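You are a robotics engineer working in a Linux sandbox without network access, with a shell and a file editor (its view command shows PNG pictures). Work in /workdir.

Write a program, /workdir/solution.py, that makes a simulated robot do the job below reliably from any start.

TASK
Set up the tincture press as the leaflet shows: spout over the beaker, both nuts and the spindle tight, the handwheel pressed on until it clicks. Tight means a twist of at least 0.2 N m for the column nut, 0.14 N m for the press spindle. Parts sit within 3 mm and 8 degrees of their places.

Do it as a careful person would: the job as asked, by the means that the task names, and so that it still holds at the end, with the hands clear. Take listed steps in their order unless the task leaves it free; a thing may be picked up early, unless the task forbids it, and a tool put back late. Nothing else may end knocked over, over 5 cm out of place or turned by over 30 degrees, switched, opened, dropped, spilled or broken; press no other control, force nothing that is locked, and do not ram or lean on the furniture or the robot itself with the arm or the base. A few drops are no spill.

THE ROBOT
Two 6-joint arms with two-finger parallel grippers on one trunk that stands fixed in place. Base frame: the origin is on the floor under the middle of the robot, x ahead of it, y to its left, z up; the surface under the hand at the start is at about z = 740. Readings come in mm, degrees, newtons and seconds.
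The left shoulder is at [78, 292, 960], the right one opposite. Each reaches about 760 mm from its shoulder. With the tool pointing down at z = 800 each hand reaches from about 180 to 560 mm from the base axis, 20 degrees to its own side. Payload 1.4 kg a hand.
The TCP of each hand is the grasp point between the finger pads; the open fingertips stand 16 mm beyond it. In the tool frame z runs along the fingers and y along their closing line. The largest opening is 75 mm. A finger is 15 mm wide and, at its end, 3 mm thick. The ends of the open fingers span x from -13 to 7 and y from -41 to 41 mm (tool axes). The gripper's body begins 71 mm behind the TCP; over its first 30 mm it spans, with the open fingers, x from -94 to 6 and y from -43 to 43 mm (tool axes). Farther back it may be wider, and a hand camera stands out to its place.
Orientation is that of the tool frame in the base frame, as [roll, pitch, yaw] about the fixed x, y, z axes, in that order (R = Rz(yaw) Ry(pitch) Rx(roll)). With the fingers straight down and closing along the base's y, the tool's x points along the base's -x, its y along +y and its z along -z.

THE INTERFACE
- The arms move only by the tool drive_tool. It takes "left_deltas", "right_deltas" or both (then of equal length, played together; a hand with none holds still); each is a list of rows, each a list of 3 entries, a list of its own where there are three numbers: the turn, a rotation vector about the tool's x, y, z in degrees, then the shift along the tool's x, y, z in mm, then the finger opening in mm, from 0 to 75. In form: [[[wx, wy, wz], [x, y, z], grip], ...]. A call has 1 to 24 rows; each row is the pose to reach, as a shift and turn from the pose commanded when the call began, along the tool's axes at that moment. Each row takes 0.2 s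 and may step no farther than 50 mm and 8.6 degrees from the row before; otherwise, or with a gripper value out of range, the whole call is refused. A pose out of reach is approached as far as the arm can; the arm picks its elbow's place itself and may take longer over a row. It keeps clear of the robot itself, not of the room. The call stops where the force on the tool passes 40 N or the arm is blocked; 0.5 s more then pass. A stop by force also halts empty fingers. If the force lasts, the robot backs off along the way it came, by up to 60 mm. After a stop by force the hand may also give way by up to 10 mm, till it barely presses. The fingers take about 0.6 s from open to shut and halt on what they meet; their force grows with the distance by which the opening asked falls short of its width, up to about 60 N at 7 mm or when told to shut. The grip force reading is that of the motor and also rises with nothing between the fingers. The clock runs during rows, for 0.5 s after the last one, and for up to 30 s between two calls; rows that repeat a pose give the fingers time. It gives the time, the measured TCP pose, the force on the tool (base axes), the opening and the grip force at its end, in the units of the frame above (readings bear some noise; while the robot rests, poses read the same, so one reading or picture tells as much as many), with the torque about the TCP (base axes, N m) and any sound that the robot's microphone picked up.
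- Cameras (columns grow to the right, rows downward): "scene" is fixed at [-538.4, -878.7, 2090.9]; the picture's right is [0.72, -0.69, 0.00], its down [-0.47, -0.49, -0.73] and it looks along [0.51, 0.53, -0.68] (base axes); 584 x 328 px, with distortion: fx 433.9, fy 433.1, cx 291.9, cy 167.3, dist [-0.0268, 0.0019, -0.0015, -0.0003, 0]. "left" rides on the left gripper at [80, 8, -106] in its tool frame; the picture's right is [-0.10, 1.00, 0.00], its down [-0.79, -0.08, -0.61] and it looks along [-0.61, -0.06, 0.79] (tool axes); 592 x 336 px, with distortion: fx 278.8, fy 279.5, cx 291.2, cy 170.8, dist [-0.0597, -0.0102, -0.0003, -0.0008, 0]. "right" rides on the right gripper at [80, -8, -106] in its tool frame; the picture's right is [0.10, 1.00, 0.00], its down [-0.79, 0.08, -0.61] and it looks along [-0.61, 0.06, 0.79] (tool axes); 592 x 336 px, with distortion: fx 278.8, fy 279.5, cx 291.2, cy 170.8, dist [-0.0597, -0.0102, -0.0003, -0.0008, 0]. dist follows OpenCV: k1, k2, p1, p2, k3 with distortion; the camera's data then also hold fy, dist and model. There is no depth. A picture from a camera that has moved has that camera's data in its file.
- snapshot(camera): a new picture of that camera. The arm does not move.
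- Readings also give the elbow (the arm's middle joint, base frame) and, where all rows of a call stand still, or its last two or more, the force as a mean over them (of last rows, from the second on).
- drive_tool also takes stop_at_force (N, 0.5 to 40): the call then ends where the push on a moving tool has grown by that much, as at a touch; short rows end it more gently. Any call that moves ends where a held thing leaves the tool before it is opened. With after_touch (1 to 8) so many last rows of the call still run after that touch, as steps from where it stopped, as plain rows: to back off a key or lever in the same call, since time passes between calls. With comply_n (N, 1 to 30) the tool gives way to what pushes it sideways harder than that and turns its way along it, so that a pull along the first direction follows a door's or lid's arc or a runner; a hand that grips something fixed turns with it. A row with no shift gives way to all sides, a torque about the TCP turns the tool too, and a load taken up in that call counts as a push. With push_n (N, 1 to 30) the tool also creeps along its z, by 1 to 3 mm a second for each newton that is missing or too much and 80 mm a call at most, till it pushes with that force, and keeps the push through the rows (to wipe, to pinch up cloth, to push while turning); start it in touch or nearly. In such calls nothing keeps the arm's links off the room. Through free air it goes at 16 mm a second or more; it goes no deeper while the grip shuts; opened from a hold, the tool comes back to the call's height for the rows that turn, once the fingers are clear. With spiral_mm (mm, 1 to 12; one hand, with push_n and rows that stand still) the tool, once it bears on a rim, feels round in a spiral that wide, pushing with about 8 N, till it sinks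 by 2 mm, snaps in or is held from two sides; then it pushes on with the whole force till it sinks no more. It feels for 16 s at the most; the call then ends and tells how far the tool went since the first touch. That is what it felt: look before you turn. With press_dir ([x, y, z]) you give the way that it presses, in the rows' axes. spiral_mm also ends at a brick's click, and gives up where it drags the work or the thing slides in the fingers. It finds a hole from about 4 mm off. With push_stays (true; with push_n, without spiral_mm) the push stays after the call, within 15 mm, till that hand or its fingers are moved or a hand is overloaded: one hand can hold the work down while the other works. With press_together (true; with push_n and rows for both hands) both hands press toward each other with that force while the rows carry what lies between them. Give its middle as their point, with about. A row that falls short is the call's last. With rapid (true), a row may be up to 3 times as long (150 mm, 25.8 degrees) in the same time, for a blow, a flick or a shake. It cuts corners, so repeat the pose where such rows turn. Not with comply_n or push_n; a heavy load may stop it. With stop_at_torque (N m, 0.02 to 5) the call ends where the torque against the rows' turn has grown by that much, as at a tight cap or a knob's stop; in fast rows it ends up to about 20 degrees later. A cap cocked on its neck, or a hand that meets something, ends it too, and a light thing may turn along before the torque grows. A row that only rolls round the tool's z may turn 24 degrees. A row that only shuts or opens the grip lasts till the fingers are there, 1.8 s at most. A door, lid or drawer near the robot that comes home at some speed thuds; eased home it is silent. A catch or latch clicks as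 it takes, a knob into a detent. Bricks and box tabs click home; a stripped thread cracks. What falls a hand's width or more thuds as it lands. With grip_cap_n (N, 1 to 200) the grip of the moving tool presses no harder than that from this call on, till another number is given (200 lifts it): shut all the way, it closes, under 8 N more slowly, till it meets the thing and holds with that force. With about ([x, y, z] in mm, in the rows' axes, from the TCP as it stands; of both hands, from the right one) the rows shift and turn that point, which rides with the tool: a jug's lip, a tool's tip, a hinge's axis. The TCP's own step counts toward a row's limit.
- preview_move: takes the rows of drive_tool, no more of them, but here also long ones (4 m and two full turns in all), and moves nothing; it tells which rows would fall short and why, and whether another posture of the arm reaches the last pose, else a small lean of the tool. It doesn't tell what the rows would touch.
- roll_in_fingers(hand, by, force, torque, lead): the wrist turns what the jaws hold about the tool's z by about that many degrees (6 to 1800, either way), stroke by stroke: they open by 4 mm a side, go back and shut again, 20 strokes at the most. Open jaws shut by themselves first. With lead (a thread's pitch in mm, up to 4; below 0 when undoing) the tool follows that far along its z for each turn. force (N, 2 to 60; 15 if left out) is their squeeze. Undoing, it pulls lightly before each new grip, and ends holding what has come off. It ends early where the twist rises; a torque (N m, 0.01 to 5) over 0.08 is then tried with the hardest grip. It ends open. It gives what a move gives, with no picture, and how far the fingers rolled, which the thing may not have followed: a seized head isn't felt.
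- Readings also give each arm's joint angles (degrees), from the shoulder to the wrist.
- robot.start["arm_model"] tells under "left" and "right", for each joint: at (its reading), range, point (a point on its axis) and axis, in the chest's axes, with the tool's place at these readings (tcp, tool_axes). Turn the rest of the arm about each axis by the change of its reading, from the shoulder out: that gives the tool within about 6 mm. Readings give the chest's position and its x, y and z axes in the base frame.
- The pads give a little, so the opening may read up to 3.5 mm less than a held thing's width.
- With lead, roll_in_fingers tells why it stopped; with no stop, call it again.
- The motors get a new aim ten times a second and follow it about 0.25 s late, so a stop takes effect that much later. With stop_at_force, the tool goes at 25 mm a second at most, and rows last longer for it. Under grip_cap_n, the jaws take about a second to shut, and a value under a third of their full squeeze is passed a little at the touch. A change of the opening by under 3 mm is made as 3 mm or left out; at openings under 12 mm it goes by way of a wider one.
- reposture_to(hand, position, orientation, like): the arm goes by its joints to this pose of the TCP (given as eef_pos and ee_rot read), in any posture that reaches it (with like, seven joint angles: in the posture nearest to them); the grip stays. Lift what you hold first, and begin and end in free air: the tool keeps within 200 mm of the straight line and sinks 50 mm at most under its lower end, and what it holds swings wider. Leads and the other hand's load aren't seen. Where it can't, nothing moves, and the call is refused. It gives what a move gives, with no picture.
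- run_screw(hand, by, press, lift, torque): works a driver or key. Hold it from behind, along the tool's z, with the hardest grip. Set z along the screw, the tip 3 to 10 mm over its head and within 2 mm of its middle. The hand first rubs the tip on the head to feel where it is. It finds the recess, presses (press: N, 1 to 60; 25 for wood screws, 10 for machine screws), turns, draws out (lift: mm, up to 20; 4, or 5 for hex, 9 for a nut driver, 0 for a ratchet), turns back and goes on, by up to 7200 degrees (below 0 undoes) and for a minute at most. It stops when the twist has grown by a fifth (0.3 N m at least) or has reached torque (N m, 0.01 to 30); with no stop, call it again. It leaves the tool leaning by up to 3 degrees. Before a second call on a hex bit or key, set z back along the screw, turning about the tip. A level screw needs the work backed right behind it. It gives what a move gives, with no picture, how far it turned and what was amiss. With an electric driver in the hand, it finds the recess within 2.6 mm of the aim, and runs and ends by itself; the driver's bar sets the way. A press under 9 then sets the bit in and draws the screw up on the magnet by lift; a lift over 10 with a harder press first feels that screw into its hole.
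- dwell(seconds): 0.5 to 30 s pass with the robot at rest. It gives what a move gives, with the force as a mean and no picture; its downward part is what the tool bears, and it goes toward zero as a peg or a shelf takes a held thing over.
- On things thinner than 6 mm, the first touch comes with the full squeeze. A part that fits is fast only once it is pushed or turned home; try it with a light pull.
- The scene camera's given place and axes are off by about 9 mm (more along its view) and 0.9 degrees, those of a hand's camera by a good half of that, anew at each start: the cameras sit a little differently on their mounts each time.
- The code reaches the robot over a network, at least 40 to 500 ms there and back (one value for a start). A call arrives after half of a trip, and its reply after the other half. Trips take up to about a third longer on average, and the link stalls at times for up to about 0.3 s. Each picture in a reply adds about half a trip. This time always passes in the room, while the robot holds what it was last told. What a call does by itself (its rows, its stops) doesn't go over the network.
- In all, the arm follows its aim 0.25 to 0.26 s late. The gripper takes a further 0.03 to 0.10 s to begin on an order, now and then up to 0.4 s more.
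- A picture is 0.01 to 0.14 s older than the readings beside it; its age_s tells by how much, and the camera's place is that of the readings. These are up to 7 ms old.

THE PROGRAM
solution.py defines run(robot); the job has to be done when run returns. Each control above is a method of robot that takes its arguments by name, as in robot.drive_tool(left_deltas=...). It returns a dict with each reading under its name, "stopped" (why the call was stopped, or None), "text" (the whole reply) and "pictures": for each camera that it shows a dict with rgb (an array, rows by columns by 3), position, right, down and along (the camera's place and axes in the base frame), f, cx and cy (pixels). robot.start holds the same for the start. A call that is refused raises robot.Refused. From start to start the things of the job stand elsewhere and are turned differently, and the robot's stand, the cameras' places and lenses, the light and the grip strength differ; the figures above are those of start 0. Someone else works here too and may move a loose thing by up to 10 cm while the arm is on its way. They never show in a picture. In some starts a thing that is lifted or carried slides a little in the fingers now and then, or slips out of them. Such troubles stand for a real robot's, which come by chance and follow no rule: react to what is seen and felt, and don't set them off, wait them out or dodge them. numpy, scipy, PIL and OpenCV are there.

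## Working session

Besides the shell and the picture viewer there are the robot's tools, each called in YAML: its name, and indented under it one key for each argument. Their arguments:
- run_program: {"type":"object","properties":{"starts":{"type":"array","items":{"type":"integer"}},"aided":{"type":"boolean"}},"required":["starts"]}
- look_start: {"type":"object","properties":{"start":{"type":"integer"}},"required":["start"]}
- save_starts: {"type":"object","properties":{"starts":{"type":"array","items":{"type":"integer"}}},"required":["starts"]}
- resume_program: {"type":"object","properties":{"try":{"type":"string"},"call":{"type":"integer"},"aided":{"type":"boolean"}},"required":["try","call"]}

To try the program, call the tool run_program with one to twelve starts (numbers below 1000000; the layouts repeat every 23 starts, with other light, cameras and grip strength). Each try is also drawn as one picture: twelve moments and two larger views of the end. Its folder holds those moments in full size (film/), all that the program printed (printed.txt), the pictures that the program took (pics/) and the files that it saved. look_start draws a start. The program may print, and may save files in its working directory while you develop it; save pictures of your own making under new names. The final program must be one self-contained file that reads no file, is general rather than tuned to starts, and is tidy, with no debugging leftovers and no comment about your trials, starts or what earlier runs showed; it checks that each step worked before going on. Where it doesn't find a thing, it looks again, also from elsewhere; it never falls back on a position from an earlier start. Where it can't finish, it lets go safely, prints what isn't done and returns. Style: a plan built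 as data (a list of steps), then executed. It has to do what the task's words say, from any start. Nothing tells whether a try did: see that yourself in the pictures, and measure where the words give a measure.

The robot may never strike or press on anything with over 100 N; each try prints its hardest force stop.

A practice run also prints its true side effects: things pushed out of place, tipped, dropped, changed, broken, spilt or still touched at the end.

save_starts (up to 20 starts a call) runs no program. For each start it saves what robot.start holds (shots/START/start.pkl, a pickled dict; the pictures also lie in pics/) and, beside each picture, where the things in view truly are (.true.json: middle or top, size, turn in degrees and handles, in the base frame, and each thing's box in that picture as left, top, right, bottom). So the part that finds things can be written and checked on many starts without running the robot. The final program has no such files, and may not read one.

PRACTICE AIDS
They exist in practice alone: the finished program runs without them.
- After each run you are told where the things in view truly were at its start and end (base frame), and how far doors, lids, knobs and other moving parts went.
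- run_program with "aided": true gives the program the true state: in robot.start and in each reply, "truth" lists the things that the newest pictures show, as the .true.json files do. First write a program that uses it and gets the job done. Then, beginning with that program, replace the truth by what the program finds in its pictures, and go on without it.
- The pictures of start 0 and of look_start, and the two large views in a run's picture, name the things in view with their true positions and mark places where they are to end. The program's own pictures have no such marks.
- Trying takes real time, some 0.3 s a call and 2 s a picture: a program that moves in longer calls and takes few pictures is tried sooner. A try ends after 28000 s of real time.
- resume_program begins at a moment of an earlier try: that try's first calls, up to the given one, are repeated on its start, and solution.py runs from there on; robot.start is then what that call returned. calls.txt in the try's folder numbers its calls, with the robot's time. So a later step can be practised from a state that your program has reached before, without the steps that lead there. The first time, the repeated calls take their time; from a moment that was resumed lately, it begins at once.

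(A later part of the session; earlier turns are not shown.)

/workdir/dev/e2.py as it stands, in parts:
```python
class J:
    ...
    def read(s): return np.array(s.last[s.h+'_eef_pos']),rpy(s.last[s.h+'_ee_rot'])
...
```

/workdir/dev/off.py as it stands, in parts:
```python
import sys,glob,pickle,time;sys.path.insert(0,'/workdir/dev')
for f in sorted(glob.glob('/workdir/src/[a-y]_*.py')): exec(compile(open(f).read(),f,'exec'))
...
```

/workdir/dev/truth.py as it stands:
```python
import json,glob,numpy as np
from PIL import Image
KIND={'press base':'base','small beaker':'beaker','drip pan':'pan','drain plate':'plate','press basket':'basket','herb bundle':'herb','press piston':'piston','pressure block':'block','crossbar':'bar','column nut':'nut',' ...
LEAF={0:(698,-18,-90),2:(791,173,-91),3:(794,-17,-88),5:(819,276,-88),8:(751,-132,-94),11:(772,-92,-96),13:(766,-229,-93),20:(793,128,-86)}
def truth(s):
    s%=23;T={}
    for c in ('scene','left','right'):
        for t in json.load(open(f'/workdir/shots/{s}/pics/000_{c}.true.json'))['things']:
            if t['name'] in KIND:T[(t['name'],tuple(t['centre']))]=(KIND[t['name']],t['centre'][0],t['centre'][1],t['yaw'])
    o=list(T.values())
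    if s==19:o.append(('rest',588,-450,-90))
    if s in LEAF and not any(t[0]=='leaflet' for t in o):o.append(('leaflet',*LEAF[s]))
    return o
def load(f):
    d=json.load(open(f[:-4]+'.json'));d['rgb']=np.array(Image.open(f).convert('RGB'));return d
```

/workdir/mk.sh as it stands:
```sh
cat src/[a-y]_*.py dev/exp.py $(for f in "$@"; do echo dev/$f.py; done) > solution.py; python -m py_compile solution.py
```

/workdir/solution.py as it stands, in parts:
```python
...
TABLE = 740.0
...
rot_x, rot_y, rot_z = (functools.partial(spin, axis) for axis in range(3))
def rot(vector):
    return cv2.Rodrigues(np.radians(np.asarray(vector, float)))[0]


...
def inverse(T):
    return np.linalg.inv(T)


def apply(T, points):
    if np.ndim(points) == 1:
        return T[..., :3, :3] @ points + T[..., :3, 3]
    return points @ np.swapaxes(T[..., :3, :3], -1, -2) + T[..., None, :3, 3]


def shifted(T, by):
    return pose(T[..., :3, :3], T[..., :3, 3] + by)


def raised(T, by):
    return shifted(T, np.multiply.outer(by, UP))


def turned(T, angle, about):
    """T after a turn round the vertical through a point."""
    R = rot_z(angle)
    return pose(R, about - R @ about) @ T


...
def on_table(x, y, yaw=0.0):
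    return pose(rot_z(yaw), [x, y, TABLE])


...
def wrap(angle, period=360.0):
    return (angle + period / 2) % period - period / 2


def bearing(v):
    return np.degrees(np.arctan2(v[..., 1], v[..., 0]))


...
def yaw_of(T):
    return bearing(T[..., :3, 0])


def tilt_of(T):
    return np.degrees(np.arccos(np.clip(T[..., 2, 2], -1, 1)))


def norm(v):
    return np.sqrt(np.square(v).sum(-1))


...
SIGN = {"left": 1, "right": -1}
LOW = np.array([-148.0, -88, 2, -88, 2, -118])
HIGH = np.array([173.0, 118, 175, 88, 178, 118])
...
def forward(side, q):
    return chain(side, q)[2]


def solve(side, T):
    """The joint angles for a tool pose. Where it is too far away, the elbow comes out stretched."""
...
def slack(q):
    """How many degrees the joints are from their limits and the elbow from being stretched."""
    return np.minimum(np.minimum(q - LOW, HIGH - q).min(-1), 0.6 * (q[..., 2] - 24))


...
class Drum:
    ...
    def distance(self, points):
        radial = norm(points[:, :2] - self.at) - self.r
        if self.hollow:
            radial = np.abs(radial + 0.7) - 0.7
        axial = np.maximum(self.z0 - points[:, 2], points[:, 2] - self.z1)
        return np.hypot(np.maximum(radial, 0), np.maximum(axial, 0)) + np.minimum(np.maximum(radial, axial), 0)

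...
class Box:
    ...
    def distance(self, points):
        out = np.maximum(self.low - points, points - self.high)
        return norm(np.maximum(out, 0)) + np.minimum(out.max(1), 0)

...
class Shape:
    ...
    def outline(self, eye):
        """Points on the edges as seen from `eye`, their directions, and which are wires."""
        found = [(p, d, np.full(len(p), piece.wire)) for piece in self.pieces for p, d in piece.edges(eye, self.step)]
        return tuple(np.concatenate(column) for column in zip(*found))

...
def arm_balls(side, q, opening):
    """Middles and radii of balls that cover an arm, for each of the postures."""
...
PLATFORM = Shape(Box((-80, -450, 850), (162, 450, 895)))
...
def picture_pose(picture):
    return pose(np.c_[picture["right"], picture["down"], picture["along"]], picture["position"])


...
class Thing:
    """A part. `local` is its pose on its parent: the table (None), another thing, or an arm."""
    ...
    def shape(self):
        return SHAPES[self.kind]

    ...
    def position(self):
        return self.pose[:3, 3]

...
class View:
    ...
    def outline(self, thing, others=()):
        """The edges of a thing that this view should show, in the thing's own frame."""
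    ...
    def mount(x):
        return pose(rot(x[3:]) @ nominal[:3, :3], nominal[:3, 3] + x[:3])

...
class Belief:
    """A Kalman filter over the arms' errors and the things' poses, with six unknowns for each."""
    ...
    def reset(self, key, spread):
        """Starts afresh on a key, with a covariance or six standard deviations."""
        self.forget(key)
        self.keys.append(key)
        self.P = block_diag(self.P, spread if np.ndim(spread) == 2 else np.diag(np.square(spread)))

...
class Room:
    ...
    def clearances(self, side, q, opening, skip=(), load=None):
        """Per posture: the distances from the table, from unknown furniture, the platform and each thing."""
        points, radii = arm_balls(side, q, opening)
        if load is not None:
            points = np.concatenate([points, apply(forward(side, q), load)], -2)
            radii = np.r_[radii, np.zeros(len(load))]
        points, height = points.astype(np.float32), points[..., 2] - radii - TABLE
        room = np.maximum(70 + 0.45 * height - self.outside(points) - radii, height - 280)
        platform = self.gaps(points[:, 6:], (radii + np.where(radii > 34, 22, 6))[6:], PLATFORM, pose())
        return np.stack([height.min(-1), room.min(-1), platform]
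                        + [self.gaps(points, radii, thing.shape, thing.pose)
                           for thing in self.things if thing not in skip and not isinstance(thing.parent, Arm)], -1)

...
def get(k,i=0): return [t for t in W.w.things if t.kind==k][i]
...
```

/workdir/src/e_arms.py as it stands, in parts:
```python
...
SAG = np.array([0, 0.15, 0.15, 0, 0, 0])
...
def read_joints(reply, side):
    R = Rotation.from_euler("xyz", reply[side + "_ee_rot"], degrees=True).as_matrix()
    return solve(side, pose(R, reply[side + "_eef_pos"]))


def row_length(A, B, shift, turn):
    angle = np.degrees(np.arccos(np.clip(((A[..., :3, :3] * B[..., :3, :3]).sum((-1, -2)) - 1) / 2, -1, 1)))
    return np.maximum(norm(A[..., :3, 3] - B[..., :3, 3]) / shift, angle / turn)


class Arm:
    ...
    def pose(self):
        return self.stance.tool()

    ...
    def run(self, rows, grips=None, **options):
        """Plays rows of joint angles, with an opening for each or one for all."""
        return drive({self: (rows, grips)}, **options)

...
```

run_program:
  starts: [0,23,7,6,13,8,29,36,14,21]
  aided: true

```text
start 0: the program ran to its end; ended at 5 s after 4 calls; force stops 0; side effects: none; picture: runs/016_start0/film.png
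truly, at the start (base frame, mm): press base middle [457.0, 246.0, 842.0], turned 73.0 degrees; small beaker middle [417.0, -218.0, 760.0], turned -19.0 degrees; drip pan middle [329.0, 490.0, 751.0], turned 174.0 degrees; drain plate middle [221.0, 49.0, 745.0], turned 31.0 degrees; press basket middle [230.0, 414.0, 775.0], turned 6.0 degrees; herb bundle middle [205.0, 248.0, 764.0], turned 132.0 degrees; press piston middle [289.0, 238.0, 755.0], turned 96.0 degrees; pressure block middle [449.0, 415.0, 752.0], turned 32.0 degrees; crossbar middle [377.0, -53.0, 751.0], turned 107.0 degrees; column nut middle [459.0, -140.0, 747.0], turned -107.0 degrees; column nut middle [492.0, -78.0, 747.0], turned 166.0 degrees; press spindle middle [499.0, -317.0, 751.0], turned -51.0 degrees; handwheel middle [542.0, -163.0, 749.0], turned -32.0 degrees; screw rest middle [388.0, -300.0, 757.0], turned -90.0 degrees; cleaning cloth middle [383.0, -692.0, 921.0], its own corners [[313.0, -614.0, 913.0], [309.0, -624.0, 919.0], [294.0, -632.0, 922.0], [318.0, -613.0, 929.0]], 27% lying open; watering can middle [628.0, -700.0, 1061.0], turned 0.0 degrees
truly, at the end (base frame, mm): press base middle [457.0, 246.0, 842.0], turned 73.0 degrees; small beaker middle [417.0, -218.0, 760.0], turned -19.0 degrees; drip pan middle [329.0, 490.0, 751.0], turned 174.0 degrees; drain plate middle [221.0, 49.0, 745.0], turned 31.0 degrees; press basket middle [230.0, 414.0, 775.0], turned 6.0 degrees; herb bundle middle [205.0, 248.0, 764.0], turned 132.0 degrees; press piston middle [289.0, 238.0, 755.0], turned 96.0 degrees; pressure block middle [449.0, 415.0, 752.0], turned 32.0 degrees; crossbar middle [377.0, -53.0, 751.0], turned 107.0 degrees; column nut middle [459.0, -140.0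, 747.0], turned -107.0 degrees; column nut middle [492.0, -78.0, 747.0], turned 166.0 degrees; press spindle middle [499.0, -317.0, 751.0], turned -51.0 degrees; handwheel middle [542.0, -163.0, 749.0], turned -32.0 degrees; screw rest middle [388.0, -300.0, 757.0], turned -90.0 degrees; leaflet middle [698.0, -18.0, 873.0], turned -90.0 degrees
EXC

start 23: the program ran to its end; ended at 5 s after 4 calls; force stops 0; side effects: none; picture: runs/016_start23/film.png
truly, at the start (base frame, mm): press base middle [457.0, 246.0, 842.0], turned 73.0 degrees; small beaker middle [417.0, -218.0, 760.0], turned -19.0 degrees; drip pan middle [329.0, 490.0, 751.0], turned 174.0 degrees; drain plate middle [221.0, 49.0, 745.0], turned 31.0 degrees; press basket middle [230.0, 414.0, 775.0], turned 6.0 degrees; herb bundle middle [205.0, 248.0, 764.0], turned 132.0 degrees; press piston middle [289.0, 238.0, 755.0], turned 96.0 degrees; pressure block middle [449.0, 415.0, 752.0], turned 32.0 degrees; crossbar middle [377.0, -53.0, 751.0], turned 107.0 degrees; column nut middle [459.0, -140.0, 747.0], turned -107.0 degrees; column nut middle [492.0, -78.0, 747.0], turned 166.0 degrees; press spindle middle [499.0, -317.0, 751.0], turned -51.0 degrees; handwheel middle [542.0, -163.0, 749.0], turned -32.0 degrees; screw rest middle [388.0, -300.0, 757.0], turned -90.0 degrees; cleaning cloth middle [383.0, -692.0, 921.0], its own corners [[313.0, -614.0, 913.0], [309.0, -624.0, 919.0], [294.0, -632.0, 922.0], [318.0, -613.0, 929.0]], 27% lying open; watering can middle [628.0, -700.0, 1061.0], turned 0.0 degrees
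truly, at the end (base frame, mm): press base middle [457.0, 246.0, 842.0], turned 73.0 degrees; small beaker middle [417.0, -218.0, 760.0], turned -19.0 degrees; drip pan middle [329.0, 490.0, 751.0], turned 174.0 degrees; drain plate middle [221.0, 49.0, 745.0], turned 31.0 degrees; press basket middle [230.0, 414.0, 775.0], turned 6.0 degrees; herb bundle middle [205.0, 248.0, 764.0], turned 132.0 degrees; press piston middle [289.0, 238.0, 755.0], turned 96.0 degrees; pressure block middle [449.0, 415.0, 752.0], turned 32.0 degrees; crossbar middle [377.0, -53.0, 751.0], turned 107.0 degrees; column nut middle [459.0, -140.0, 747.0], turned -107.0 degrees; column nut middle [492.0, -78.0, 747.0], turned 166.0 degrees; press spindle middle [499.0, -317.0, 751.0], turned -51.0 degrees; handwheel middle [542.0, -163.0, 749.0], turned -32.0 degrees; screw rest middle [388.0, -300.0, 757.0], turned -90.0 degrees; leaflet middle [698.0, -18.0, 873.0], turned -90.0 degrees
EXC

start 7: the program ran to its end; ended at 7 s after 4 calls; force stops 0; side effects: none; picture: runs/016_start7/film.png
truly, at the start (base frame, mm): press base middle [431.0, -457.0, 842.0], turned 43.0 degrees; small beaker middle [407.0, -268.0, 760.0], turned 124.0 degrees; drip pan middle [694.0, -313.0, 751.0], turned -39.0 degrees; drain plate middle [764.0, -200.0, 745.0], turned 55.0 degrees; press basket middle [637.0, -213.0, 775.0], turned 130.0 degrees; herb bundle middle [534.0, -302.0, 764.0], turned -48.0 degrees; press piston middle [450.0, -91.0, 755.0], turned -17.0 degrees; pressure block middle [554.0, -194.0, 752.0], turned 45.0 degrees; crossbar middle [240.0, -749.0, 751.0], turned 40.0 degrees; column nut middle [491.0, -582.0, 747.0], turned 86.0 degrees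; column nut middle [285.0, -526.0, 747.0], turned -108.0 degrees; press spindle middle [425.0, -632.0, 751.0], turned -136.0 degrees; handwheel middle [259.0, -362.0, 749.0], turned -36.0 degrees; screw rest middle [168.0, -663.0, 757.0], turned -135.0 degrees
truly, at the end (base frame, mm): press base middle [431.0, -457.0, 842.0], turned 43.0 degrees; small beaker middle [407.0, -268.0, 760.0], turned 124.0 degrees; drip pan middle [694.0, -313.0, 751.0], turned -39.0 degrees; drain plate middle [764.0, -200.0, 745.0], turned 55.0 degrees; press basket middle [637.0, -213.0, 775.0], turned 130.0 degrees; herb bundle middle [534.0, -302.0, 764.0], turned -48.0 degrees; press piston middle [450.0, -91.0, 755.0], turned -17.0 degrees; pressure block middle [554.0, -194.0, 752.0], turned 45.0 degrees; crossbar middle [240.0, -749.0, 751.0], turned 40.0 degrees; column nut middle [491.0, -582.0, 747.0], turned 86.0 degrees; column nut middle [285.0, -526.0, 747.0], turned -108.0 degrees; press spindle middle [425.0, -632.0, 751.0], turned -136.0 degrees; handwheel middle [259.0, -362.0, 749.0], turned -36.0 degrees; tea pouch middle [499.0, 738.0, 939.0], turned -49.0 degrees; tea pouch middle [609.0, 650.0, 939.0], turned -50.0 degrees; tea pouch middle [660.0, 704.0, 939.0], turned -50.0 degrees
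EXC

start 6: the program ran to its end; ended at 4 s after 4 calls; force stops 0; side effects: none; picture: runs/016_start6/film.png
truly, at the start (base frame, mm): press base middle [456.0, -224.0, 842.0], turned -92.0 degrees; small beaker middle [319.0, -277.0, 760.0], turned 102.0 degrees; drip pan middle [288.0, -17.0, 751.0], turned -2.0 degrees; drain plate middle [390.0, -24.0, 745.0], turned 71.0 degrees; press basket middle [311.0, -125.0, 775.0], turned -125.0 degrees; herb bundle middle [431.0, 301.0, 764.0], turned -116.0 degrees; press piston middle [484.0, 94.0, 755.0], turned 105.0 degrees; pressure block middle [230.0, -182.0, 752.0], turned 180.0 degrees; crossbar middle [643.0, -544.0, 751.0], turned 157.0 degrees; column nut middle [589.0, -201.0, 747.0], turned -50.0 degrees; column nut middle [581.0, -285.0, 747.0], turned 37.0 degrees; press spindle middle [288.0, -357.0, 751.0], turned -139.0 degrees; handwheel middle [334.0, -458.0, 749.0], turned 54.0 degrees; screw rest middle [438.0, -550.0, 757.0], turned -90.0 degrees
truly, at the end (base frame, mm): press base middle [456.0, -224.0, 842.0], turned -92.0 degrees; small beaker middle [319.0, -277.0, 760.0], turned 102.0 degrees; drip pan middle [288.0, -17.0, 751.0], turned -2.0 degrees; drain plate middle [390.0, -24.0, 745.0], turned 71.0 degrees; press basket middle [311.0, -125.0, 775.0], turned -125.0 degrees; herb bundle middle [431.0, 301.0, 764.0], turned -116.0 degrees; press piston middle [484.0, 94.0, 755.0], turned 105.0 degrees; pressure block middle [230.0, -182.0, 752.0], turned 180.0 degrees; crossbar middle [643.0, -544.0, 751.0], turned 157.0 degrees; column nut middle [589.0, -201.0, 747.0], turned -50.0 degrees; column nut middle [581.0, -285.0, 747.0], turned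 37.0 degrees; press spindle middle [288.0, -357.0, 751.0], turned -139.0 degrees; handwheel middle [334.0, -458.0, 749.0], turned 54.0 degrees
EXC

start 13: the program ran to its end; ended at 6 s after 4 calls; force stops 0; side effects: none; picture: runs/016_start13/film.png
truly, at the start (base frame, mm): press base middle [411.0, -191.0, 842.0], turned 167.0 degrees; small beaker middle [244.0, -167.0, 760.0], turned -49.0 degrees; drip pan middle [279.0, 30.0, 751.0], turned 14.0 degrees; drain plate middle [361.0, 210.0, 745.0], turned 10.0 degrees; press basket middle [475.0, 147.0, 775.0], turned 142.0 degrees; herb bundle middle [579.0, 172.0, 764.0], turned 86.0 degrees; press piston middle [632.0, 88.0, 755.0], turned -73.0 degrees; pressure block middle [573.0, -78.0, 752.0], turned 72.0 degrees; crossbar middle [471.0, -354.0, 751.0], turned 178.0 degrees; column nut middle [581.0, -210.0, 747.0], turned 166.0 degrees; column nut middle [248.0, -410.0, 747.0], turned 1.0 degrees; press spindle middle [313.0, -334.0, 751.0], turned -22.0 degrees; handwheel middle [316.0, -566.0, 749.0], turned -92.0 degrees; screw rest middle [438.0, -550.0, 757.0], turned -90.0 degrees
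truly, at the end (base frame, mm): press base middle [411.0, -191.0, 842.0], turned 167.0 degrees; small beaker middle [244.0, -167.0, 760.0], turned -49.0 degrees; drip pan middle [279.0, 30.0, 751.0], turned 14.0 degrees; drain plate middle [361.0, 210.0, 745.0], turned 10.0 degrees; press basket middle [475.0, 147.0, 775.0], turned 142.0 degrees; herb bundle middle [579.0, 172.0, 764.0], turned 86.0 degrees; press piston middle [632.0, 88.0, 755.0], turned -73.0 degrees; pressure block middle [573.0, -78.0, 752.0], turned 72.0 degrees; crossbar middle [471.0, -354.0, 751.0], turned 178.0 degrees; column nut middle [581.0, -210.0, 747.0], turned 166.0 degrees; column nut middle [248.0, -410.0, 747.0], turned 1.0 degrees; press spindle middle [313.0, -334.0, 751.0], turned -22.0 degrees; handwheel middle [316.0, -566.0, 749.0], turned -92.0 degrees
EXC

start 8: the program ran to its end; ended at 5 s after 4 calls; force stops 0; side effects: none; picture: runs/016_start8/film.png
truly, at the start (base frame, mm): press base middle [483.0, -76.0, 842.0], turned -169.0 degrees; small beaker middle [265.0, -365.0, 760.0], turned -138.0 degrees; drip pan middle [399.0, 174.0, 751.0], turned 89.0 degrees; drain plate middle [355.0, 294.0, 745.0], turned 87.0 degrees; press basket middle [536.0, 345.0, 775.0], turned -160.0 degrees; herb bundle middle [284.0, -114.0, 764.0], turned 66.0 degrees; press piston middle [537.0, 152.0, 755.0], turned -118.0 degrees; pressure block middle [296.0, 88.0, 752.0], turned -105.0 degrees; crossbar middle [589.0, -502.0, 751.0], turned 36.0 degrees; column nut middle [355.0, -543.0, 747.0], turned -129.0 degrees; column nut middle [597.0, -246.0, 747.0], turned 3.0 degrees; press spindle middle [329.0, -289.0, 751.0], turned 19.0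 degrees; handwheel middle [526.0, -252.0, 749.0], turned 74.0 degrees; screw rest middle [438.0, -450.0, 757.0], turned -90.0 degrees; leaflet middle [751.0, -132.0, 873.0], turned -94.0 degrees
truly, at the end (base frame, mm): press base middle [483.0, -76.0, 842.0], turned -169.0 degrees; small beaker middle [265.0, -365.0, 760.0], turned -138.0 degrees; drip pan middle [399.0, 174.0, 751.0], turned 89.0 degrees; drain plate middle [355.0, 294.0, 745.0], turned 87.0 degrees; press basket middle [536.0, 345.0, 775.0], turned -160.0 degrees; herb bundle middle [284.0, -114.0, 764.0], turned 66.0 degrees; press piston middle [537.0, 152.0, 755.0], turned -118.0 degrees; pressure block middle [296.0, 88.0, 752.0], turned -105.0 degrees; crossbar middle [589.0, -502.0, 751.0], turned 36.0 degrees; column nut middle [355.0, -543.0, 747.0], turned -129.0 degrees; column nut middle [597.0, -246.0, 747.0], turned 3.0 degrees; press spindle middle [329.0, -289.0, 751.0], turned 19.0 degrees; handwheel middle [526.0, -252.0, 749.0], turned 74.0 degrees; screw rest middle [438.0, -450.0, 757.0], turned -90.0 degrees; leaflet middle [751.0, -132.0, 873.0], turned -94.0 degrees
EXC

start 29: the program ran to its end; ended at 5 s after 4 calls; force stops 0; side effects: none; picture: runs/016_start29/film.png
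truly, at the start (base frame, mm): press base middle [456.0, -224.0, 842.0], turned -92.0 degrees; small beaker middle [319.0, -277.0, 760.0], turned 102.0 degrees; drip pan middle [288.0, -17.0, 751.0], turned -2.0 degrees; drain plate middle [390.0, -24.0, 745.0], turned 71.0 degrees; press basket middle [311.0, -125.0, 775.0], turned -125.0 degrees; herb bundle middle [431.0, 301.0, 764.0], turned -116.0 degrees; press piston middle [484.0, 94.0, 755.0], turned 105.0 degrees; pressure block middle [230.0, -182.0, 752.0], turned 180.0 degrees; crossbar middle [643.0, -544.0, 751.0], turned 157.0 degrees; column nut middle [589.0, -201.0, 747.0], turned -50.0 degrees; column nut middle [581.0, -285.0, 747.0], turned 37.0 degrees; press spindle middle [288.0, -357.0, 751.0], turned -139.0 degrees; handwheel middle [334.0, -458.0, 749.0], turned 54.0 degrees; screw rest middle [438.0, -550.0, 757.0], turned -90.0 degrees
truly, at the end (base frame, mm): press base middle [456.0, -224.0, 842.0], turned -92.0 degrees; small beaker middle [319.0, -277.0, 760.0], turned 102.0 degrees; drip pan middle [288.0, -17.0, 751.0], turned -2.0 degrees; drain plate middle [390.0, -24.0, 745.0], turned 71.0 degrees; press basket middle [311.0, -125.0, 775.0], turned -125.0 degrees; herb bundle middle [431.0, 301.0, 764.0], turned -116.0 degrees; press piston middle [484.0, 94.0, 755.0], turned 105.0 degrees; pressure block middle [230.0, -182.0, 752.0], turned 180.0 degrees; crossbar middle [643.0, -544.0, 751.0], turned 157.0 degrees; column nut middle [589.0, -201.0, 747.0], turned -50.0 degrees; column nut middle [581.0, -285.0, 747.0], turned 37.0 degrees; press spindle middle [288.0, -357.0, 751.0], turned -139.0 degrees; handwheel middle [334.0, -458.0, 749.0], turned 54.0 degrees
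EXC

start 36: the program ran to its end; ended at 5 s after 4 calls; force stops 0; side effects: none; picture: runs/016_start36/film.png
truly, at the start (base frame, mm): press base middle [411.0, -191.0, 842.0], turned 167.0 degrees; small beaker middle [244.0, -167.0, 760.0], turned -49.0 degrees; drip pan middle [279.0, 30.0, 751.0], turned 14.0 degrees; drain plate middle [361.0, 210.0, 745.0], turned 10.0 degrees; press basket middle [475.0, 147.0, 775.0], turned 142.0 degrees; herb bundle middle [579.0, 172.0, 764.0], turned 86.0 degrees; press piston middle [632.0, 88.0, 755.0], turned -73.0 degrees; pressure block middle [573.0, -78.0, 752.0], turned 72.0 degrees; crossbar middle [471.0, -354.0, 751.0], turned 178.0 degrees; column nut middle [581.0, -210.0, 747.0], turned 166.0 degrees; column nut middle [248.0, -410.0, 747.0], turned 1.0 degrees; press spindle middle [313.0, -334.0, 751.0], turned -22.0 degrees; handwheel middle [316.0, -566.0, 749.0], turned -92.0 degrees; screw rest middle [438.0, -550.0, 757.0], turned -90.0 degrees
truly, at the end (base frame, mm): press base middle [411.0, -191.0, 842.0], turned 167.0 degrees; small beaker middle [244.0, -167.0, 760.0], turned -49.0 degrees; drip pan middle [279.0, 30.0, 751.0], turned 14.0 degrees; drain plate middle [361.0, 210.0, 745.0], turned 10.0 degrees; press basket middle [475.0, 147.0, 775.0], turned 142.0 degrees; herb bundle middle [579.0, 172.0, 764.0], turned 86.0 degrees; press piston middle [632.0, 88.0, 755.0], turned -73.0 degrees; pressure block middle [573.0, -78.0, 752.0], turned 72.0 degrees; crossbar middle [471.0, -354.0, 751.0], turned 178.0 degrees; column nut middle [581.0, -210.0, 747.0], turned 166.0 degrees; column nut middle [248.0, -410.0, 747.0], turned 1.0 degrees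; press spindle middle [313.0, -334.0, 751.0], turned -22.0 degrees; handwheel middle [316.0, -566.0, 749.0], turned -92.0 degrees
EXC

start 14: the program ran to its end; ended at 6 s after 4 calls; force stops 0; side effects: none; picture: runs/016_start14/film.png
truly, at the start (base frame, mm): press base middle [527.0, 39.0, 842.0], turned -124.0 degrees; small beaker middle [410.0, -248.0, 760.0], turned 136.0 degrees; drip pan middle [390.0, 437.0, 751.0], turned -169.0 degrees; drain plate middle [350.0, -41.0, 745.0], turned 23.0 degrees; press basket middle [664.0, 403.0, 775.0], turned 160.0 degrees; herb bundle middle [348.0, 214.0, 764.0], turned -136.0 degrees; press piston middle [573.0, 385.0, 755.0], turned 29.0 degrees; pressure block middle [520.0, 256.0, 752.0], turned 11.0 degrees; crossbar middle [452.0, -144.0, 751.0], turned -12.0 degrees; column nut middle [320.0, -143.0, 747.0], turned 141.0 degrees; column nut middle [573.0, -117.0, 747.0], turned -86.0 degrees; press spindle middle [408.0, -427.0, 751.0], turned -26.0 degrees; handwheel middle [325.0, -301.0, 749.0], turned 60.0 degrees; screw rest middle [488.0, -300.0, 757.0], turned -90.0 degrees
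truly, at the end (base frame, mm): press base middle [527.0, 39.0, 842.0], turned -124.0 degrees; small beaker middle [410.0, -248.0, 760.0], turned 136.0 degrees; drip pan middle [390.0, 437.0, 751.0], turned -169.0 degrees; drain plate middle [350.0, -41.0, 745.0], turned 23.0 degrees; press basket middle [664.0, 403.0, 775.0], turned 160.0 degrees; herb bundle middle [348.0, 214.0, 764.0], turned -136.0 degrees; press piston middle [573.0, 385.0, 755.0], turned 29.0 degrees; pressure block middle [520.0, 256.0, 752.0], turned 11.0 degrees; crossbar middle [452.0, -144.0, 751.0], turned -12.0 degrees; column nut middle [320.0, -143.0, 747.0], turned 141.0 degrees; column nut middle [573.0, -117.0, 747.0], turned -86.0 degrees; press spindle middle [408.0, -427.0, 751.0], turned -26.0 degrees; handwheel middle [325.0, -301.0, 749.0], turned 60.0 degrees; screw rest middle [488.0, -300.0, 757.0], turned -90.0 degrees
EXC

start 21: the program ran to its end; ended at 5 s after 4 calls; force stops 0; side effects: none; picture: runs/016_start21/film.png
truly, at the start (base frame, mm): press base middle [569.0, 10.0, 842.0], turned -5.0 degrees; small beaker middle [644.0, -133.0, 760.0], turned -131.0 degrees; drip pan middle [588.0, 197.0, 751.0], turned 36.0 degrees; drain plate middle [439.0, 476.0, 745.0], turned -140.0 degrees; press basket middle [528.0, 359.0, 775.0], turned -113.0 degrees; herb bundle middle [668.0, 312.0, 764.0], turned 97.0 degrees; press piston middle [464.0, 193.0, 755.0], turned 1.0 degrees; pressure block middle [482.0, 264.0, 752.0], turned -83.0 degrees; crossbar middle [478.0, -182.0, 751.0], turned 62.0 degrees; column nut middle [385.0, -109.0, 747.0], turned 3.0 degrees; column nut middle [624.0, -372.0, 747.0], turned 93.0 degrees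; press spindle middle [614.0, -264.0, 751.0], turned -51.0 degrees; handwheel middle [436.0, -469.0, 749.0], turned 97.0 degrees; screw rest middle [538.0, -350.0, 757.0], turned -90.0 degrees; cleaning cloth middle [533.0, -742.0, 921.0], its own corners [[463.0, -664.0, 913.0], [459.0, -674.0, 919.0], [444.0, -682.0, 922.0], [468.0, -663.0, 929.0]], 27% lying open
truly, at the end (base frame, mm): press base middle [569.0, 10.0, 842.0], turned -5.0 degrees; small beaker middle [644.0, -133.0, 760.0], turned -131.0 degrees; drip pan middle [588.0, 197.0, 751.0], turned 36.0 degrees; drain plate middle [439.0, 476.0, 745.0], turned -140.0 degrees; press basket middle [528.0, 359.0, 775.0], turned -113.0 degrees; herb bundle middle [668.0, 312.0, 764.0], turned 97.0 degrees; press piston middle [464.0, 193.0, 755.0], turned 1.0 degrees; pressure block middle [482.0, 264.0, 752.0], turned -83.0 degrees; crossbar middle [478.0, -182.0, 751.0], turned 62.0 degrees; column nut middle [385.0, -109.0, 747.0], turned 3.0 degrees; press spindle middle [614.0, -264.0, 751.0], turned -51.0 degrees; handwheel middle [436.0, -469.0, 749.0], turned 97.0 degrees; screw rest middle [538.0, -350.0, 757.0], turned -90.0 degrees
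EXC
```

```bash
cd /workdir && tail -5 runs/016_start0/notes.txt; cat runs/016_start0/calls.txt; python - <<'E'
import pickle
d=pickle.load(open('/workdir/shots/0/start.pkl','rb'));print({k:(v if k not in('pictures','text','arm_model','truth') else '..') for k,v in d.items()});print({k:v for k,v in d['pictures']['left'].items() if k!='rgb'})
E
```

```text
  File "solution.py", line 816, in call
    self.lead, self.took = reply["time_s"] - time.process_time(), reply["time_s"] - began
                           ~~~~~^^^^^^^^^^
KeyError: 'time_s'

1 1.0 s reposture_to
2 2.0 s reposture_to
3 4.5 s drive_tool
4 4.6 s snapshot
{'stopped': None, 'text': '..', 'time_s': 0.0, 'left_eef_pos': [281.9, 181.0, 1031.1], 'left_ee_rot': [179.5, 0.3, 179.4], 'left_ft_force': [-1.0, 0.5, 0.3], 'left_torque': [0.0, -0.01, 0.0], 'left_opening': 75.0, 'left_grasp_force': 0.1, 'left_joint angles': [24.6, 5.2, 0.0, 87.5, 87.3, 90.6, 24.0], 'left_elbow': [99.8, 282.1, 1223.2], 'right_eef_pos': [289.6, -420.5, 971.9], 'right_ee_rot': [-179.5, -0.8, 179.5], 'right_ft_force': [1.5, 1.3, -0.8], 'right_torque': [-0.03, 0.01, -0.03], 'right_opening': 75.0, 'right_grasp_force': 0.1, 'right_joint angles': [-23.4, 6.4, 0.0, 99.9, 74.3, 90.8, -23.0], 'right_elbow': [105.0, -320.0, 1222.0], 'chest position': [0.1, -0.0, 960.0], 'chest axes': [[1.0, 0.0, 0.0], [0.0, 1.0, 0.0], [0.0, 0.0, 1.0]], 'pictures': '..', 'arm_model': '..'}
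{'position': array([ 201.6,  187.2, 1137.5]), 'right': array([0.1072, 0.9942, 0.0106]), 'down': array([ 0.7825, -0.091 ,  0.616 ]), 'along': array([ 0.6133, -0.0577, -0.7878]), 'f': 278.8, 'cx': 291.2, 'cy': 170.8, 'fy': 279.5, 'dist': array([-0.0597, -0.0102, -0.0003, -0.0008,  0.    ]), 'model': 'radial', 'age_s': 0.1}
```

```bash
cd /workdir && python - <<'E'
p='src/e_arms.py';s=open(p).read()
s=s.replace('''        self.lead, self.took = reply["time_s"] - time.process_time(), reply["time_s"] - began
''','''        if "time_s" in reply:
            self.lead, self.took = reply["time_s"] - time.process_time(), reply["time_s"] - began
''')
open(p,'w').write(s)
E
cat > dev/mock.py <<'E'
# kinematic stand-in for the robot: python dev/mock.py LAYOUT [scene-parity]; runs solution.py in tmp/mock/LAYOUT
import os;os.environ['OPENBLAS_NUM_THREADS']=os.environ['OMP_NUM_THREADS']='1'
import sys,pickle,time,types,numpy as np,cv2;cv2.setNumThreads(1);sys.path.insert(0,'/workdir/dev')
from truth import truth,KIND
L=int(sys.argv[1]);d=f'/workdir/tmp/mock/{L}';os.makedirs(d,exist_ok=True);os.chdir(d)
S=types.ModuleType('S');sys.modules['S']=S;exec(compile(open(os.environ.get('SOL','/workdir/solution.py')).read(),'solution.py','exec'),S.__dict__);globals().update({k:v for k,v in S.__dict__.items() if k[0]!='_' and k not in('KIND','d','S','L')})
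NAME={v:k for k,v in KIND.items()};rng=np.random.default_rng(L)
HOME=dict(beaker=[(0,-45.5,20)],pan=[(0,22,62)],plate=[(0,22,65)],basket=[(0,22,65)],herb=[(0,22,75)],piston=[(0,22,123)],block=[(0,22,148)],bar=[(0,22,178.5)],nut=[(72,22,196.3),(-72,22,196.3)],spindle=[(0,22,170)],wheel=[(0,22,243)])
class Mock:
    class Refused(Exception):pass
    def __init__(s):
        s.start=pickle.load(open(f'/workdir/shots/{L}/start.pkl','rb'));s.t=0;s.n=0;s.pics=0;s.q={h:read_joints(s.start,h) for h in SIGN};s.cmd={h:forward(h,s.q[h]) for h in SIGN};s.op={h:75. for h in SIGN};s.held={h:None for h in SIGN};s.things=[];s.said=set();s.cpu=time.process_time();s.on={}
        s.mount={h:inverse(s.cmd[h])@picture_pose(s.start['pictures'][h]) for h in SIGN}
        if len(sys.argv)>2:s.start['pictures']['scene']['rgb']=np.array([int(sys.argv[2])])
        for k,x,y,yaw in truth(L):
            if k=='leaflet':continue
            T=on_table(x,y,yaw)
            if k=='pan':T=T@pose(p=[0,11.6,0])
            if k=='spindle':T=pose(rot_z(yaw)@rot_y(-83),[x,y,751])@pose(rot_z(180),[0,0,-42.5])
            s.things.append(Thing(k,T))
        s.base=[t for t in s.things if t.kind=='base'][0];s.start['truth']=s.truth()
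    def truth(s):
        o=[]
        for t in s.things:
            T=t.pose;c=apply(T,np.array([0,-11.6,11.])) if t.kind=='pan' else t.middle;o.append(dict(name=NAME[t.kind],centre=c.round().tolist(),yaw=round(float(bearing(-T[:3,2]) if t.kind=='spindle' and tilt_of(T)>45 else yaw_of(T))),tilt=round(float(tilt_of(T)))))
        return o
    def say(s,key,*a):
        if key not in s.said:s.said.add(key);print(f'  [{s.n} {getattr(getattr(S,"W",None),"tag","")}]',*key,*a)
    def reply(s,text=''):
        r=dict(stopped=None,text=text,time_s=s.t,truth=s.truth())
        for h in SIGN:T=forward(h,s.q[h]);r.update({h+'_eef_pos':T[:3,3].tolist(),h+'_ee_rot':Rotation.from_matrix(T[:3,:3]).as_euler('xyz',degrees=True).tolist(),h+'_opening':s.op[h],h+'_grasp_force':0,h+'_torque':[0,0,0],h+'_ft_force':[0,0,0]})
        return r
    def tick(s,dt):s.n+=1;c=time.process_time();s.t+=dt+c-s.cpu;s.cpu=c
    def snapshot(s,camera):
        s.tick(.4);s.pics+=1;p=dict(s.start['pictures'][camera])
        if camera!='scene':C=forward(camera,s.q[camera])@s.mount[camera];p.update(position=C[:3,3],right=C[:3,0],down=C[:3,1],along=C[:3,2])
        return dict(pictures={camera:p},text='',stopped=None,truth=s.truth())
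    def reposture_to(s,hand,position,orientation,like=None):
        s.tick(1);s.go(hand,pose(Rotation.from_euler('xyz',orientation,degrees=True).as_matrix(),position),s.op[hand] if not s.held[hand] else 0);return s.reply()
    def home(s,t):
        p=apply(inverse(s.base.pose),t.position)
        return next((np.array(x) for x in HOME.get(t.kind,[]) if norm(p[:2]-x[:2])<5),None)
    def go(s,h,T,grip):
        s.cmd[h]=T;q=solve(h,T)
        if slack(q)<-6.5:s.say(('beyond reach',h,s.n//5),q.round())
        s.q[h]=np.clip(q,LOW,HIGH)+SAG;H=forward(h,s.q[h]);text='';t=s.held[h][0] if s.held[h] else None
        if t is not None:
            _,local,width=s.held[h];N=H@local;x=s.home(t)
            if t is s.base:
                c=apply(inverse(local),np.array([0,0,5.]));a=apply(t.pose,c);b=apply(H,np.array([0,0,5.]));m=t.position;turn=wrap(bearing(b-m)-bearing(a-m))*.5;M=turned(t.pose,turn,m);t.local=shifted(M,(b-apply(M,c))*[1,1,0])
            elif t.kind in('nut','spindle') and x is not None and t.position[2]-TABLE-x[2]<(8.8 if t.kind=='nut' else 16) and (t in s.on or N[2,3]<t.position[2]):
                z=s.on.setdefault(t,8.7 if t.kind=='nut' else 15);a=wrap(yaw_of(N)-yaw_of(t.pose));z2=z+a/360*3;B=s.base.pose
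                s.on[t]=max(z2,0);P=pose(rot_z(yaw_of(N)),apply(B,x+[0,0,s.on[t]]));s.q[h]=solve(h,P@pose(rot_z(3. if z2<0 else 0))@inverse(local));t.parent=s.base;t.local=inverse(B)@P
            else:
                floor=TABLE+(x[2] if x is not None and t.position[2]>TABLE+10 else 0)-apply(N,t.shape.skin)[:,2].min()
                if floor>0:N=raised(N,floor);s.q[h]=solve(h,N@inverse(local));text='a click' if t.kind=='wheel' and x is not None and floor>15 else ''
                t.parent=None;t.local=N
            if grip>width+1:
                s.held[h]=None;x=s.home(t)
                if t is s.base or t in s.on:pass
                elif x is not None:t.local=pose(rot_z(yaw_of(inverse(s.base.pose)@t.pose)),x);t.parent=s.base
                else:
                    fall=apply(t.pose,t.shape.skin)[:,2].min()-TABLE
                    if fall>8:s.say(('DROPPED',t.kind,s.n),round(fall))
                    t.local=raised(t.pose,-fall) if t.kind=='spindle' else on_table(*t.position[:2],yaw_of(t.pose))
        if s.held[h] is None:
            if grip<s.op[h]-.5:
                ys=np.arange(-s.op[h]/2,s.op[h]/2,.25);pad=np.array([[[x,y,z] for y in ys] for x,z in((0,12),(0,4),(-8,4),(-3,-4),(5,8),(-8,12))])
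                for t in s.things:
                    hit=ys[(t.shape.distance(apply(inverse(t.pose)@H,pad.reshape(-1,3)))<.1).reshape(6,-1).any(0)]
                    if len(hit) and hit[-1]-hit[0]>grip:
                        grip=hit[-1]-hit[0];s.held[h]=(t,shifted(inverse(H)@t.pose,[0,-(hit[0]+hit[-1])/2*(t.parent is None and t is not s.base),0]),grip);break
            s.op[h]=grip
        P,R=arm_balls(h,s.q[h],s.op[h]);o=[k for k in SIGN if k!=h][0];P2,R2=arm_balls(o,s.q[o],s.op[o]);a,b=R>5,R2>5;tag=getattr(getattr(S,"W",None),"tag","")
        gap=(norm(P[a][:,None]-P2[b])-R[a][:,None]-R2[b]).min()
        if gap<58:s.say(('arms near',tag),round(gap))
        gap=(PLATFORM.distance(P[6:])-R[6:]-np.where(R[6:]>34,16,0)).min()
        if gap<0:s.say(('platform',tag),round(gap))
        for t in s.things:
            if not(s.held[h] and t is s.held[h][0]) and (gap:=(t.shape.distance(apply(inverse(t.pose),P))-R).min())<-1.5 and t.kind!=tag:s.say(('touch',t.kind,tag),round(gap,1))
            if s.held[h] and t is not s.held[h][0] and t.parent is None and t is not s.base and t.shape.distance(apply(inverse(t.pose)@s.held[h][0].pose,s.held[h][0].shape.skin)).min()<0:s.say(('load hits',t.kind,tag))
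        return text
    def drive_tool(s,left_deltas=None,right_deltas=None,**k):
        rows={h:r for h,r in(('left',left_deltas),('right',right_deltas)) if r};C={h:s.cmd[h] for h in rows};n=len(next(iter(rows.values())));assert 1<=n<=24;text=''
        for i in range(n):
            for h,r in rows.items():
                T=C[h]@pose(rot(r[i][0]),r[i][1]);assert row_length(s.cmd[h],T,50,8.6)<=1 and 0<=r[i][2]<=75,'row too long';text+=s.go(h,T,r[i][2])
        s.tick(.2*n+.75);return s.reply(text)
M=Mock()
def match(self,view,thing,needed=.4,guesses=None):
    if len(view.outline(thing,self.things)[0])<14:return 0.
    c=min([t for t in M.things if t.kind==thing.kind],key=lambda t:norm(t.middle-thing.middle))
    if norm(c.middle-thing.middle)>(14 if thing.kind!='herb' else 25):return .1
    T=c.pose
    if thing.kind not in('base','bar','pan','rest'):z=thing.pose[:3,2];a=np.cross(z,T[:3,2]);T=pose(rot(np.degrees(a))@thing.pose[:3,:3],T[:3,3])
    elif thing.kind=='bar' and T[:3,0]@thing.pose[:3,0]<0:T=T@pose(rot_z(180))
    thing.local=T if thing.parent is None else inverse(thing.parent.pose)@T;self.reset(thing,np.full(6,.3));return .8
S.Belief.match=match;S.find_mount=lambda views,nominal:nominal;S.align=lambda *a:None
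if hasattr(S,'keep'):S.keep=lambda *a:None
if hasattr(S,'find_parts'):S.MOCK=M;exec(open('/workdir/dev/mock_find.py').read())
S.run(M);print(f'L{L} t {M.t:.0f} calls {M.n} pics {M.pics} cpu {time.process_time():.0f} not home:',[t.kind for t in M.things if t.kind in HOME and (t.parent is None or M.on.get(t,0)>0)])
E
sh mk.sh x7; (python dev/mock.py 0 1 > tmp/m0.txt 2>&1 & python dev/mock.py 6 0 > tmp/m6.txt 2>&1; wait); cat tmp/m0.txt tmp/m6.txt; grep -h "DONE\|FAIL\|SETB\|Error" tmp/mock/[06]/notes.txt; tail -5 tmp/mock/0/notes.txt
```

```text
solution.py:1347: UserWarning: Gimbal lock detected. Setting third angle to zero since it is not possible to uniquely determine all angles.
  rep=getattr(s.r,name)(**k);s.n+=1;s.see(rep);s.t=rep.get('time_s',s.t)
  [31 beaker] touch base beaker -4.3
  [116 nut] touch bar nut -8.5
  [315 spindle] arms near spindle 58
  [324 spindle] touch bar spindle -2.2
  [398 spindle] touch nut spindle -1.6
  [564 wheel] DROPPED wheel 564 146
L0 t 1258 calls 570 pics 170 cpu 22 not home: ['beaker', 'pan', 'plate', 'basket', 'herb', 'piston', 'block', 'nut', 'nut', 'spindle', 'wheel']
  [48 bar] DROPPED bar 48 160
L6 t 81 calls 56 pics 28 cpu 2 not home: ['beaker', 'pan', 'plate', 'basket', 'herb', 'piston', 'block', 'bar', 'nut', 'nut', 'spindle', 'wheel']
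FAILED beaker badly placed 60.51021921
DONE bar 117.756908219
DONE nut 549.4786972280001
DONE spindle 1177.2457749550013
FAILED wheel badly placed 1253.6204369940012
FAILED bar badly placed 73.62166419
see # 563 wheel l base s0.80 err[0.  0.  0.5] t0.0/0 spindle s0.80 err[-0.   0.4  0.4] t0.0/0 wheel s0.80 err[-0.2 -0.4  0.2] t22.8/23
 # 563 press 30 rel [-77.9   7.9 -91.1] [ 2.3 22.6] s0.80 (160.0, -1, 23) [0, 0, 0]
see # 568 wheel l base s0.80 err[0.  0.  0.5] t0.0/0 spindle s0.80 err[-0.   0.4  0.4] t0.0/0 wheel s0.10 err[  3.2  -0.4 151. ] t22.9/0
 # 568 placed rel [-78.6   7.9 -91.2] [ 2.3 22.8] s0.10 (9.0, -1, 0)
FAILED wheel badly placed 1253.6204369940012
```

```bash
cd /workdir && python - <<'E'
p='dev/mock.py';s=open(p).read()
s=s.replace("class Mock:","import warnings;warnings.simplefilter('ignore',UserWarning)\nENTRY=dict(beaker=4,pan=6,plate=21,basket=12,herb=60,piston=12,block=5,bar=26.5,nut=8.7,spindle=30,wheel=12)\nclass Mock:")
s=s.replace('''            else:
                floor=TABLE+(x[2] if x is not None and t.position[2]>TABLE+10 else 0)-apply(N,t.shape.skin)[:,2].min()
                if floor>0:N=raised(N,floor);s.q[h]=solve(h,N@inverse(local));text='a click' if t.kind=='wheel' and x is not None and floor>15 else ''
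''','''            else:
                floor=TABLE-apply(N,t.shape.skin)[:,2].min()
                if x is not None and t.position[2]>TABLE+10 and N[2,3]<TABLE+x[2]+ENTRY[t.kind]:
                    floor=TABLE+x[2]-N[2,3];N=pose(rot_z(yaw_of(N)),apply(s.base.pose,x+[0,0,max(0,-floor)]));s.q[h]=solve(h,N@inverse(local));text='a click' if t.kind=='wheel' and floor>25 else ''
                elif floor>0:N=raised(N,floor);s.q[h]=solve(h,N@inverse(local))
''')
open(p,'w').write(s)
E
cat > dev/mk2.sh <<'E'
# usage: mk2.sh "L parity" ... ; runs mocks two at a time
printf '%s\n' "$@" | xargs -P2 -I{} sh -c 'set -- {}; python dev/mock.py {} > tmp/m$1.txt 2>&1'
for a in "$@"; do set -- $a; cat tmp/m$1.txt | tail -${N:-12}; grep -h "FAIL\|SETB\|Error" tmp/mock/$1/notes.txt | cut -c1-150; done
E
sh dev/mk2.sh "0 1" "6 0" "7 1" "13 1" "8 0" "14 0" "21 0" "11 1"
```

```text
  [275 nut] touch bar nut -8.5
L0 t 1430 calls 681 pics 229 cpu 36 not home: ['nut', 'nut', 'spindle']
L6 t 978 calls 454 pics 151 cpu 18 not home: ['beaker', 'pan', 'plate', 'basket', 'herb', 'piston', 'block', 'nut', 'nut', 'spindle']
FAILED nut open 7.75 238.36238142900007
FAILED nut open 7.75 404.3687668280002
L7 t 462 calls 238 pics 97 cpu 32 not home: ['plate', 'basket', 'herb', 'piston', 'block', 'nut', 'spindle', 'wheel']
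SETBACK no way to take the plate
FAILED plate no way to take the plate 144.51513743400005
FAILED nut open 7.75 394.626878621
FAILED spindle a pose is out of reach 460.31773519100005
L13 t 1342 calls 646 pics 222 cpu 34 not home: ['nut', 'nut', 'spindle']
L8 t 905 calls 431 pics 149 cpu 18 not home: ['beaker', 'pan', 'plate', 'basket', 'herb', 'piston', 'block', 'nut', 'spindle']
FAILED nut open 7.75 241.66723817000005
FAILED nut a pose is out of reach 302.3230860490001
L14 t 1008 calls 473 pics 155 cpu 21 not home: ['beaker', 'pan', 'plate', 'basket', 'herb', 'piston', 'block', 'nut', 'nut', 'spindle']
FAILED nut a pose is out of reach 136.263383209
FAILED nut open 7.5 352.683036147
  [156 spindle] touch bar spindle -4.2
L21 t 864 calls 403 pics 133 cpu 17 not home: ['beaker', 'pan', 'plate', 'basket', 'herb', 'piston', 'block', 'nut', 'nut', 'spindle']
FAILED nut a pose is out of reach 163.59314770900008
SETBACK no way to take the nut
FAILED nut no way to take the nut 164.98911894900007
L11 t 622 calls 329 pics 132 cpu 47 not home: ['nut', 'nut', 'spindle', 'wheel']
FAILED nut open 7.75 614.3966276969995
SETBACK no way to take the spindle
FAILED spindle no way to take the spindle 617.5195398669996
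```

```bash
cd /workdir; grep -v "^see" tmp/mock/6/notes.txt | sed -n '/DONE bar/,/FAILED/p' | cut -c1-170 | tail -22; grep -v "^see" tmp/mock/14/notes.txt | sed -n '/DONE bar/,/FAILED/p' | cut -c1-170; grep -v "^see" tmp/mock/7/notes.txt | tail -9 | cut -c1-170
```

```text
DONE bar 68.58619192000002
  in hand [ 2.3 -0.  20.9] open 27.5 (65.0, 37, 1) s0.80
  sweep 15.0 150.0
 # 66 hover rel [ 0.7 -0.8 22.9] [-0.2 -0.2] s0.80 (226.0, 51, 0) pitch 20 reach 417
 # 69 settle 0.1 err 0.6 rel [ 0.5 -0.4 14.6] [-0.7 -0.6] s0.80 (218.0, 51, 1)
 # 72 touch rel [0.  0.  8.7] [ 0. -0.] s0.80 (212.0, 51, 0) lag [ 0.   2.1 -0.  -0.  -0.   0. ]
 # 75 press rel [-0.   0.   8.7] [ 0. -0.] s0.80 (212.0, 51, 0) lag [-0.   1.1  1.8 -0.4  0.4 -0. ]
 # 78 first rel [-0.   0.   7.6] [ 0. -0.] s0.80 (211.0, -77, 0)
 # 80 pull rose -0.0 rel [0.  0.  7.6] [ 0. -0.] s0.80 (211.0, -77, 0)
   regrip pitch 20 30.0 165.0
 #87 stroke 0 total 128 lag -0.4 Tz 0 [ 0.1  1.8 -0.   1.1 -0.1  0.1] zh 7.6 rel [-0.   0.   7.6] [0. 0.] s0.80 (211.0, -77, 0)
 #93 stroke 1 total 263 lag -0.4 Tz 0 [ 0.1  1.8 -0.   1.3  0.   0.1] zh 6.5 rel [-0.   0.   6.5] [0. 0.] s0.80 (210.0, 147, 0)
 #99 stroke 2 total 398 lag -0.3 Tz 0 [ 0.1  1.8 -0.1  1.3  0.   0.1] zh 5.4 rel [-0.   0.   5.4] [0. 0.] s0.80 (209.0, 12, 0)
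 #104 stroke 3 total 533 lag -0.4 Tz 0 [ 0.2  1.8 -1.8  2.3  0.3  0.2] zh 3.5 rel [-0.   0.   4.2] [0. 0.] s0.80 (208.0, -124, 0)
 #109 stroke 4 total 668 lag -0.4 Tz 0 [ 0.2  1.8 -1.8  2.3  0.3  0.2] zh 2.4 rel [-0.   0.   3.1] [0. 0.] s0.80 (206.0, 100, 0)
 #114 stroke 5 total 803 lag -0.4 Tz 0 [ 0.2  1.8 -1.8  2.3  0.3  0.1] zh 1.3 rel [-0.  0.  2.] [0. 0.] s0.80 (205.0, -36, 0)
 #119 stroke 6 total 938 lag -0.4 Tz 0 [ 0.2  1.8 -1.8  2.3  0.3  0.2] zh 0.1 rel [-0.   0.   0.8] [0. 0.] s0.80 (204.0, -171, 0)
 #124 stroke 7 total 1073 lag -0.4 Tz 0 [ 0.2  1.8 -1.7  2.2  0.3  0.2] zh -0.7 rel [-0.  0.  0.] [0. 0.] s0.80 (203.0, 53, 0)
FAILED nut open 7.75 238.36238142900007
DONE bar 72.745943339
  in hand [ 6.8  0.  19.8] open 27.5 (58.0, 141, 1) s0.80
  sweep 180.0 292.5
 # 69 hover rel [-4.2 -4.3 24.8] [-0.7  0.7] s0.80 (228.0, 162, 1) pitch 36 reach 525
 # 72 settle 0.1 err 0.9 rel [-0.5 -0.8 15.2] [-0.7  0.6] s0.80 (218.0, 162, 1)
 # 75 touch rel [0.  0.  8.7] [-0.  0.] s0.80 (212.0, 162, 0) lag [ 0.   2.2 -0.  -0.1 -0.   0. ]
 # 78 press rel [0.  0.  8.7] [-0. -0.] s0.80 (212.0, 161, 0) lag [-0.   1.4  1.8  0.9  0.9 -0.5]
 # 81 first rel [ 0.  -0.   7.8] [0. 0.] s0.80 (211.0, 56, 0)
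 # 83 pull rose -0.0 rel [-0.   0.   7.8] [-0. -0.] s0.80 (211.0, 56, 0)
   regrip pitch 50 90.0 225.0
FAILED nut a pose is out of reach 136.263383209
 # 221 settle 0.3 err 0.8 rel [ 0.7 -0.7 37.5] [-1.2 -0.4] s0.80 (250.0, 36, 1)
 # 224 touch rel [-0.  -0.  18.5] [0. 0.] s0.80 (231.0, 36, 0) lag [ 0.   1.1 -1.3  1.6  0.   0.9]
 # 227 press rel [ 0.  0. 15.] [ 0. -0.] s0.80 (227.0, 34, 0) lag [-0.1  1.5 -4.2 12.9  1.5 -6.9]
 # 230 down rel [-0. -0. 15.] [0. 0.] s0.80 (227.0, 35, 0)
 # 233 first rel [-0. -0. 14.] [-0. -0.] s0.80 (226.0, -84, 0)
 # 235 pull rose -0.0 rel [-0.  0. 14.] [-0. -0.] s0.80 (226.0, -85, 0)
   regrip pitch 30 225.0 360.0
FAILED spindle a pose is out of reach 460.31773519100005
   recover a pose is out of reach
```

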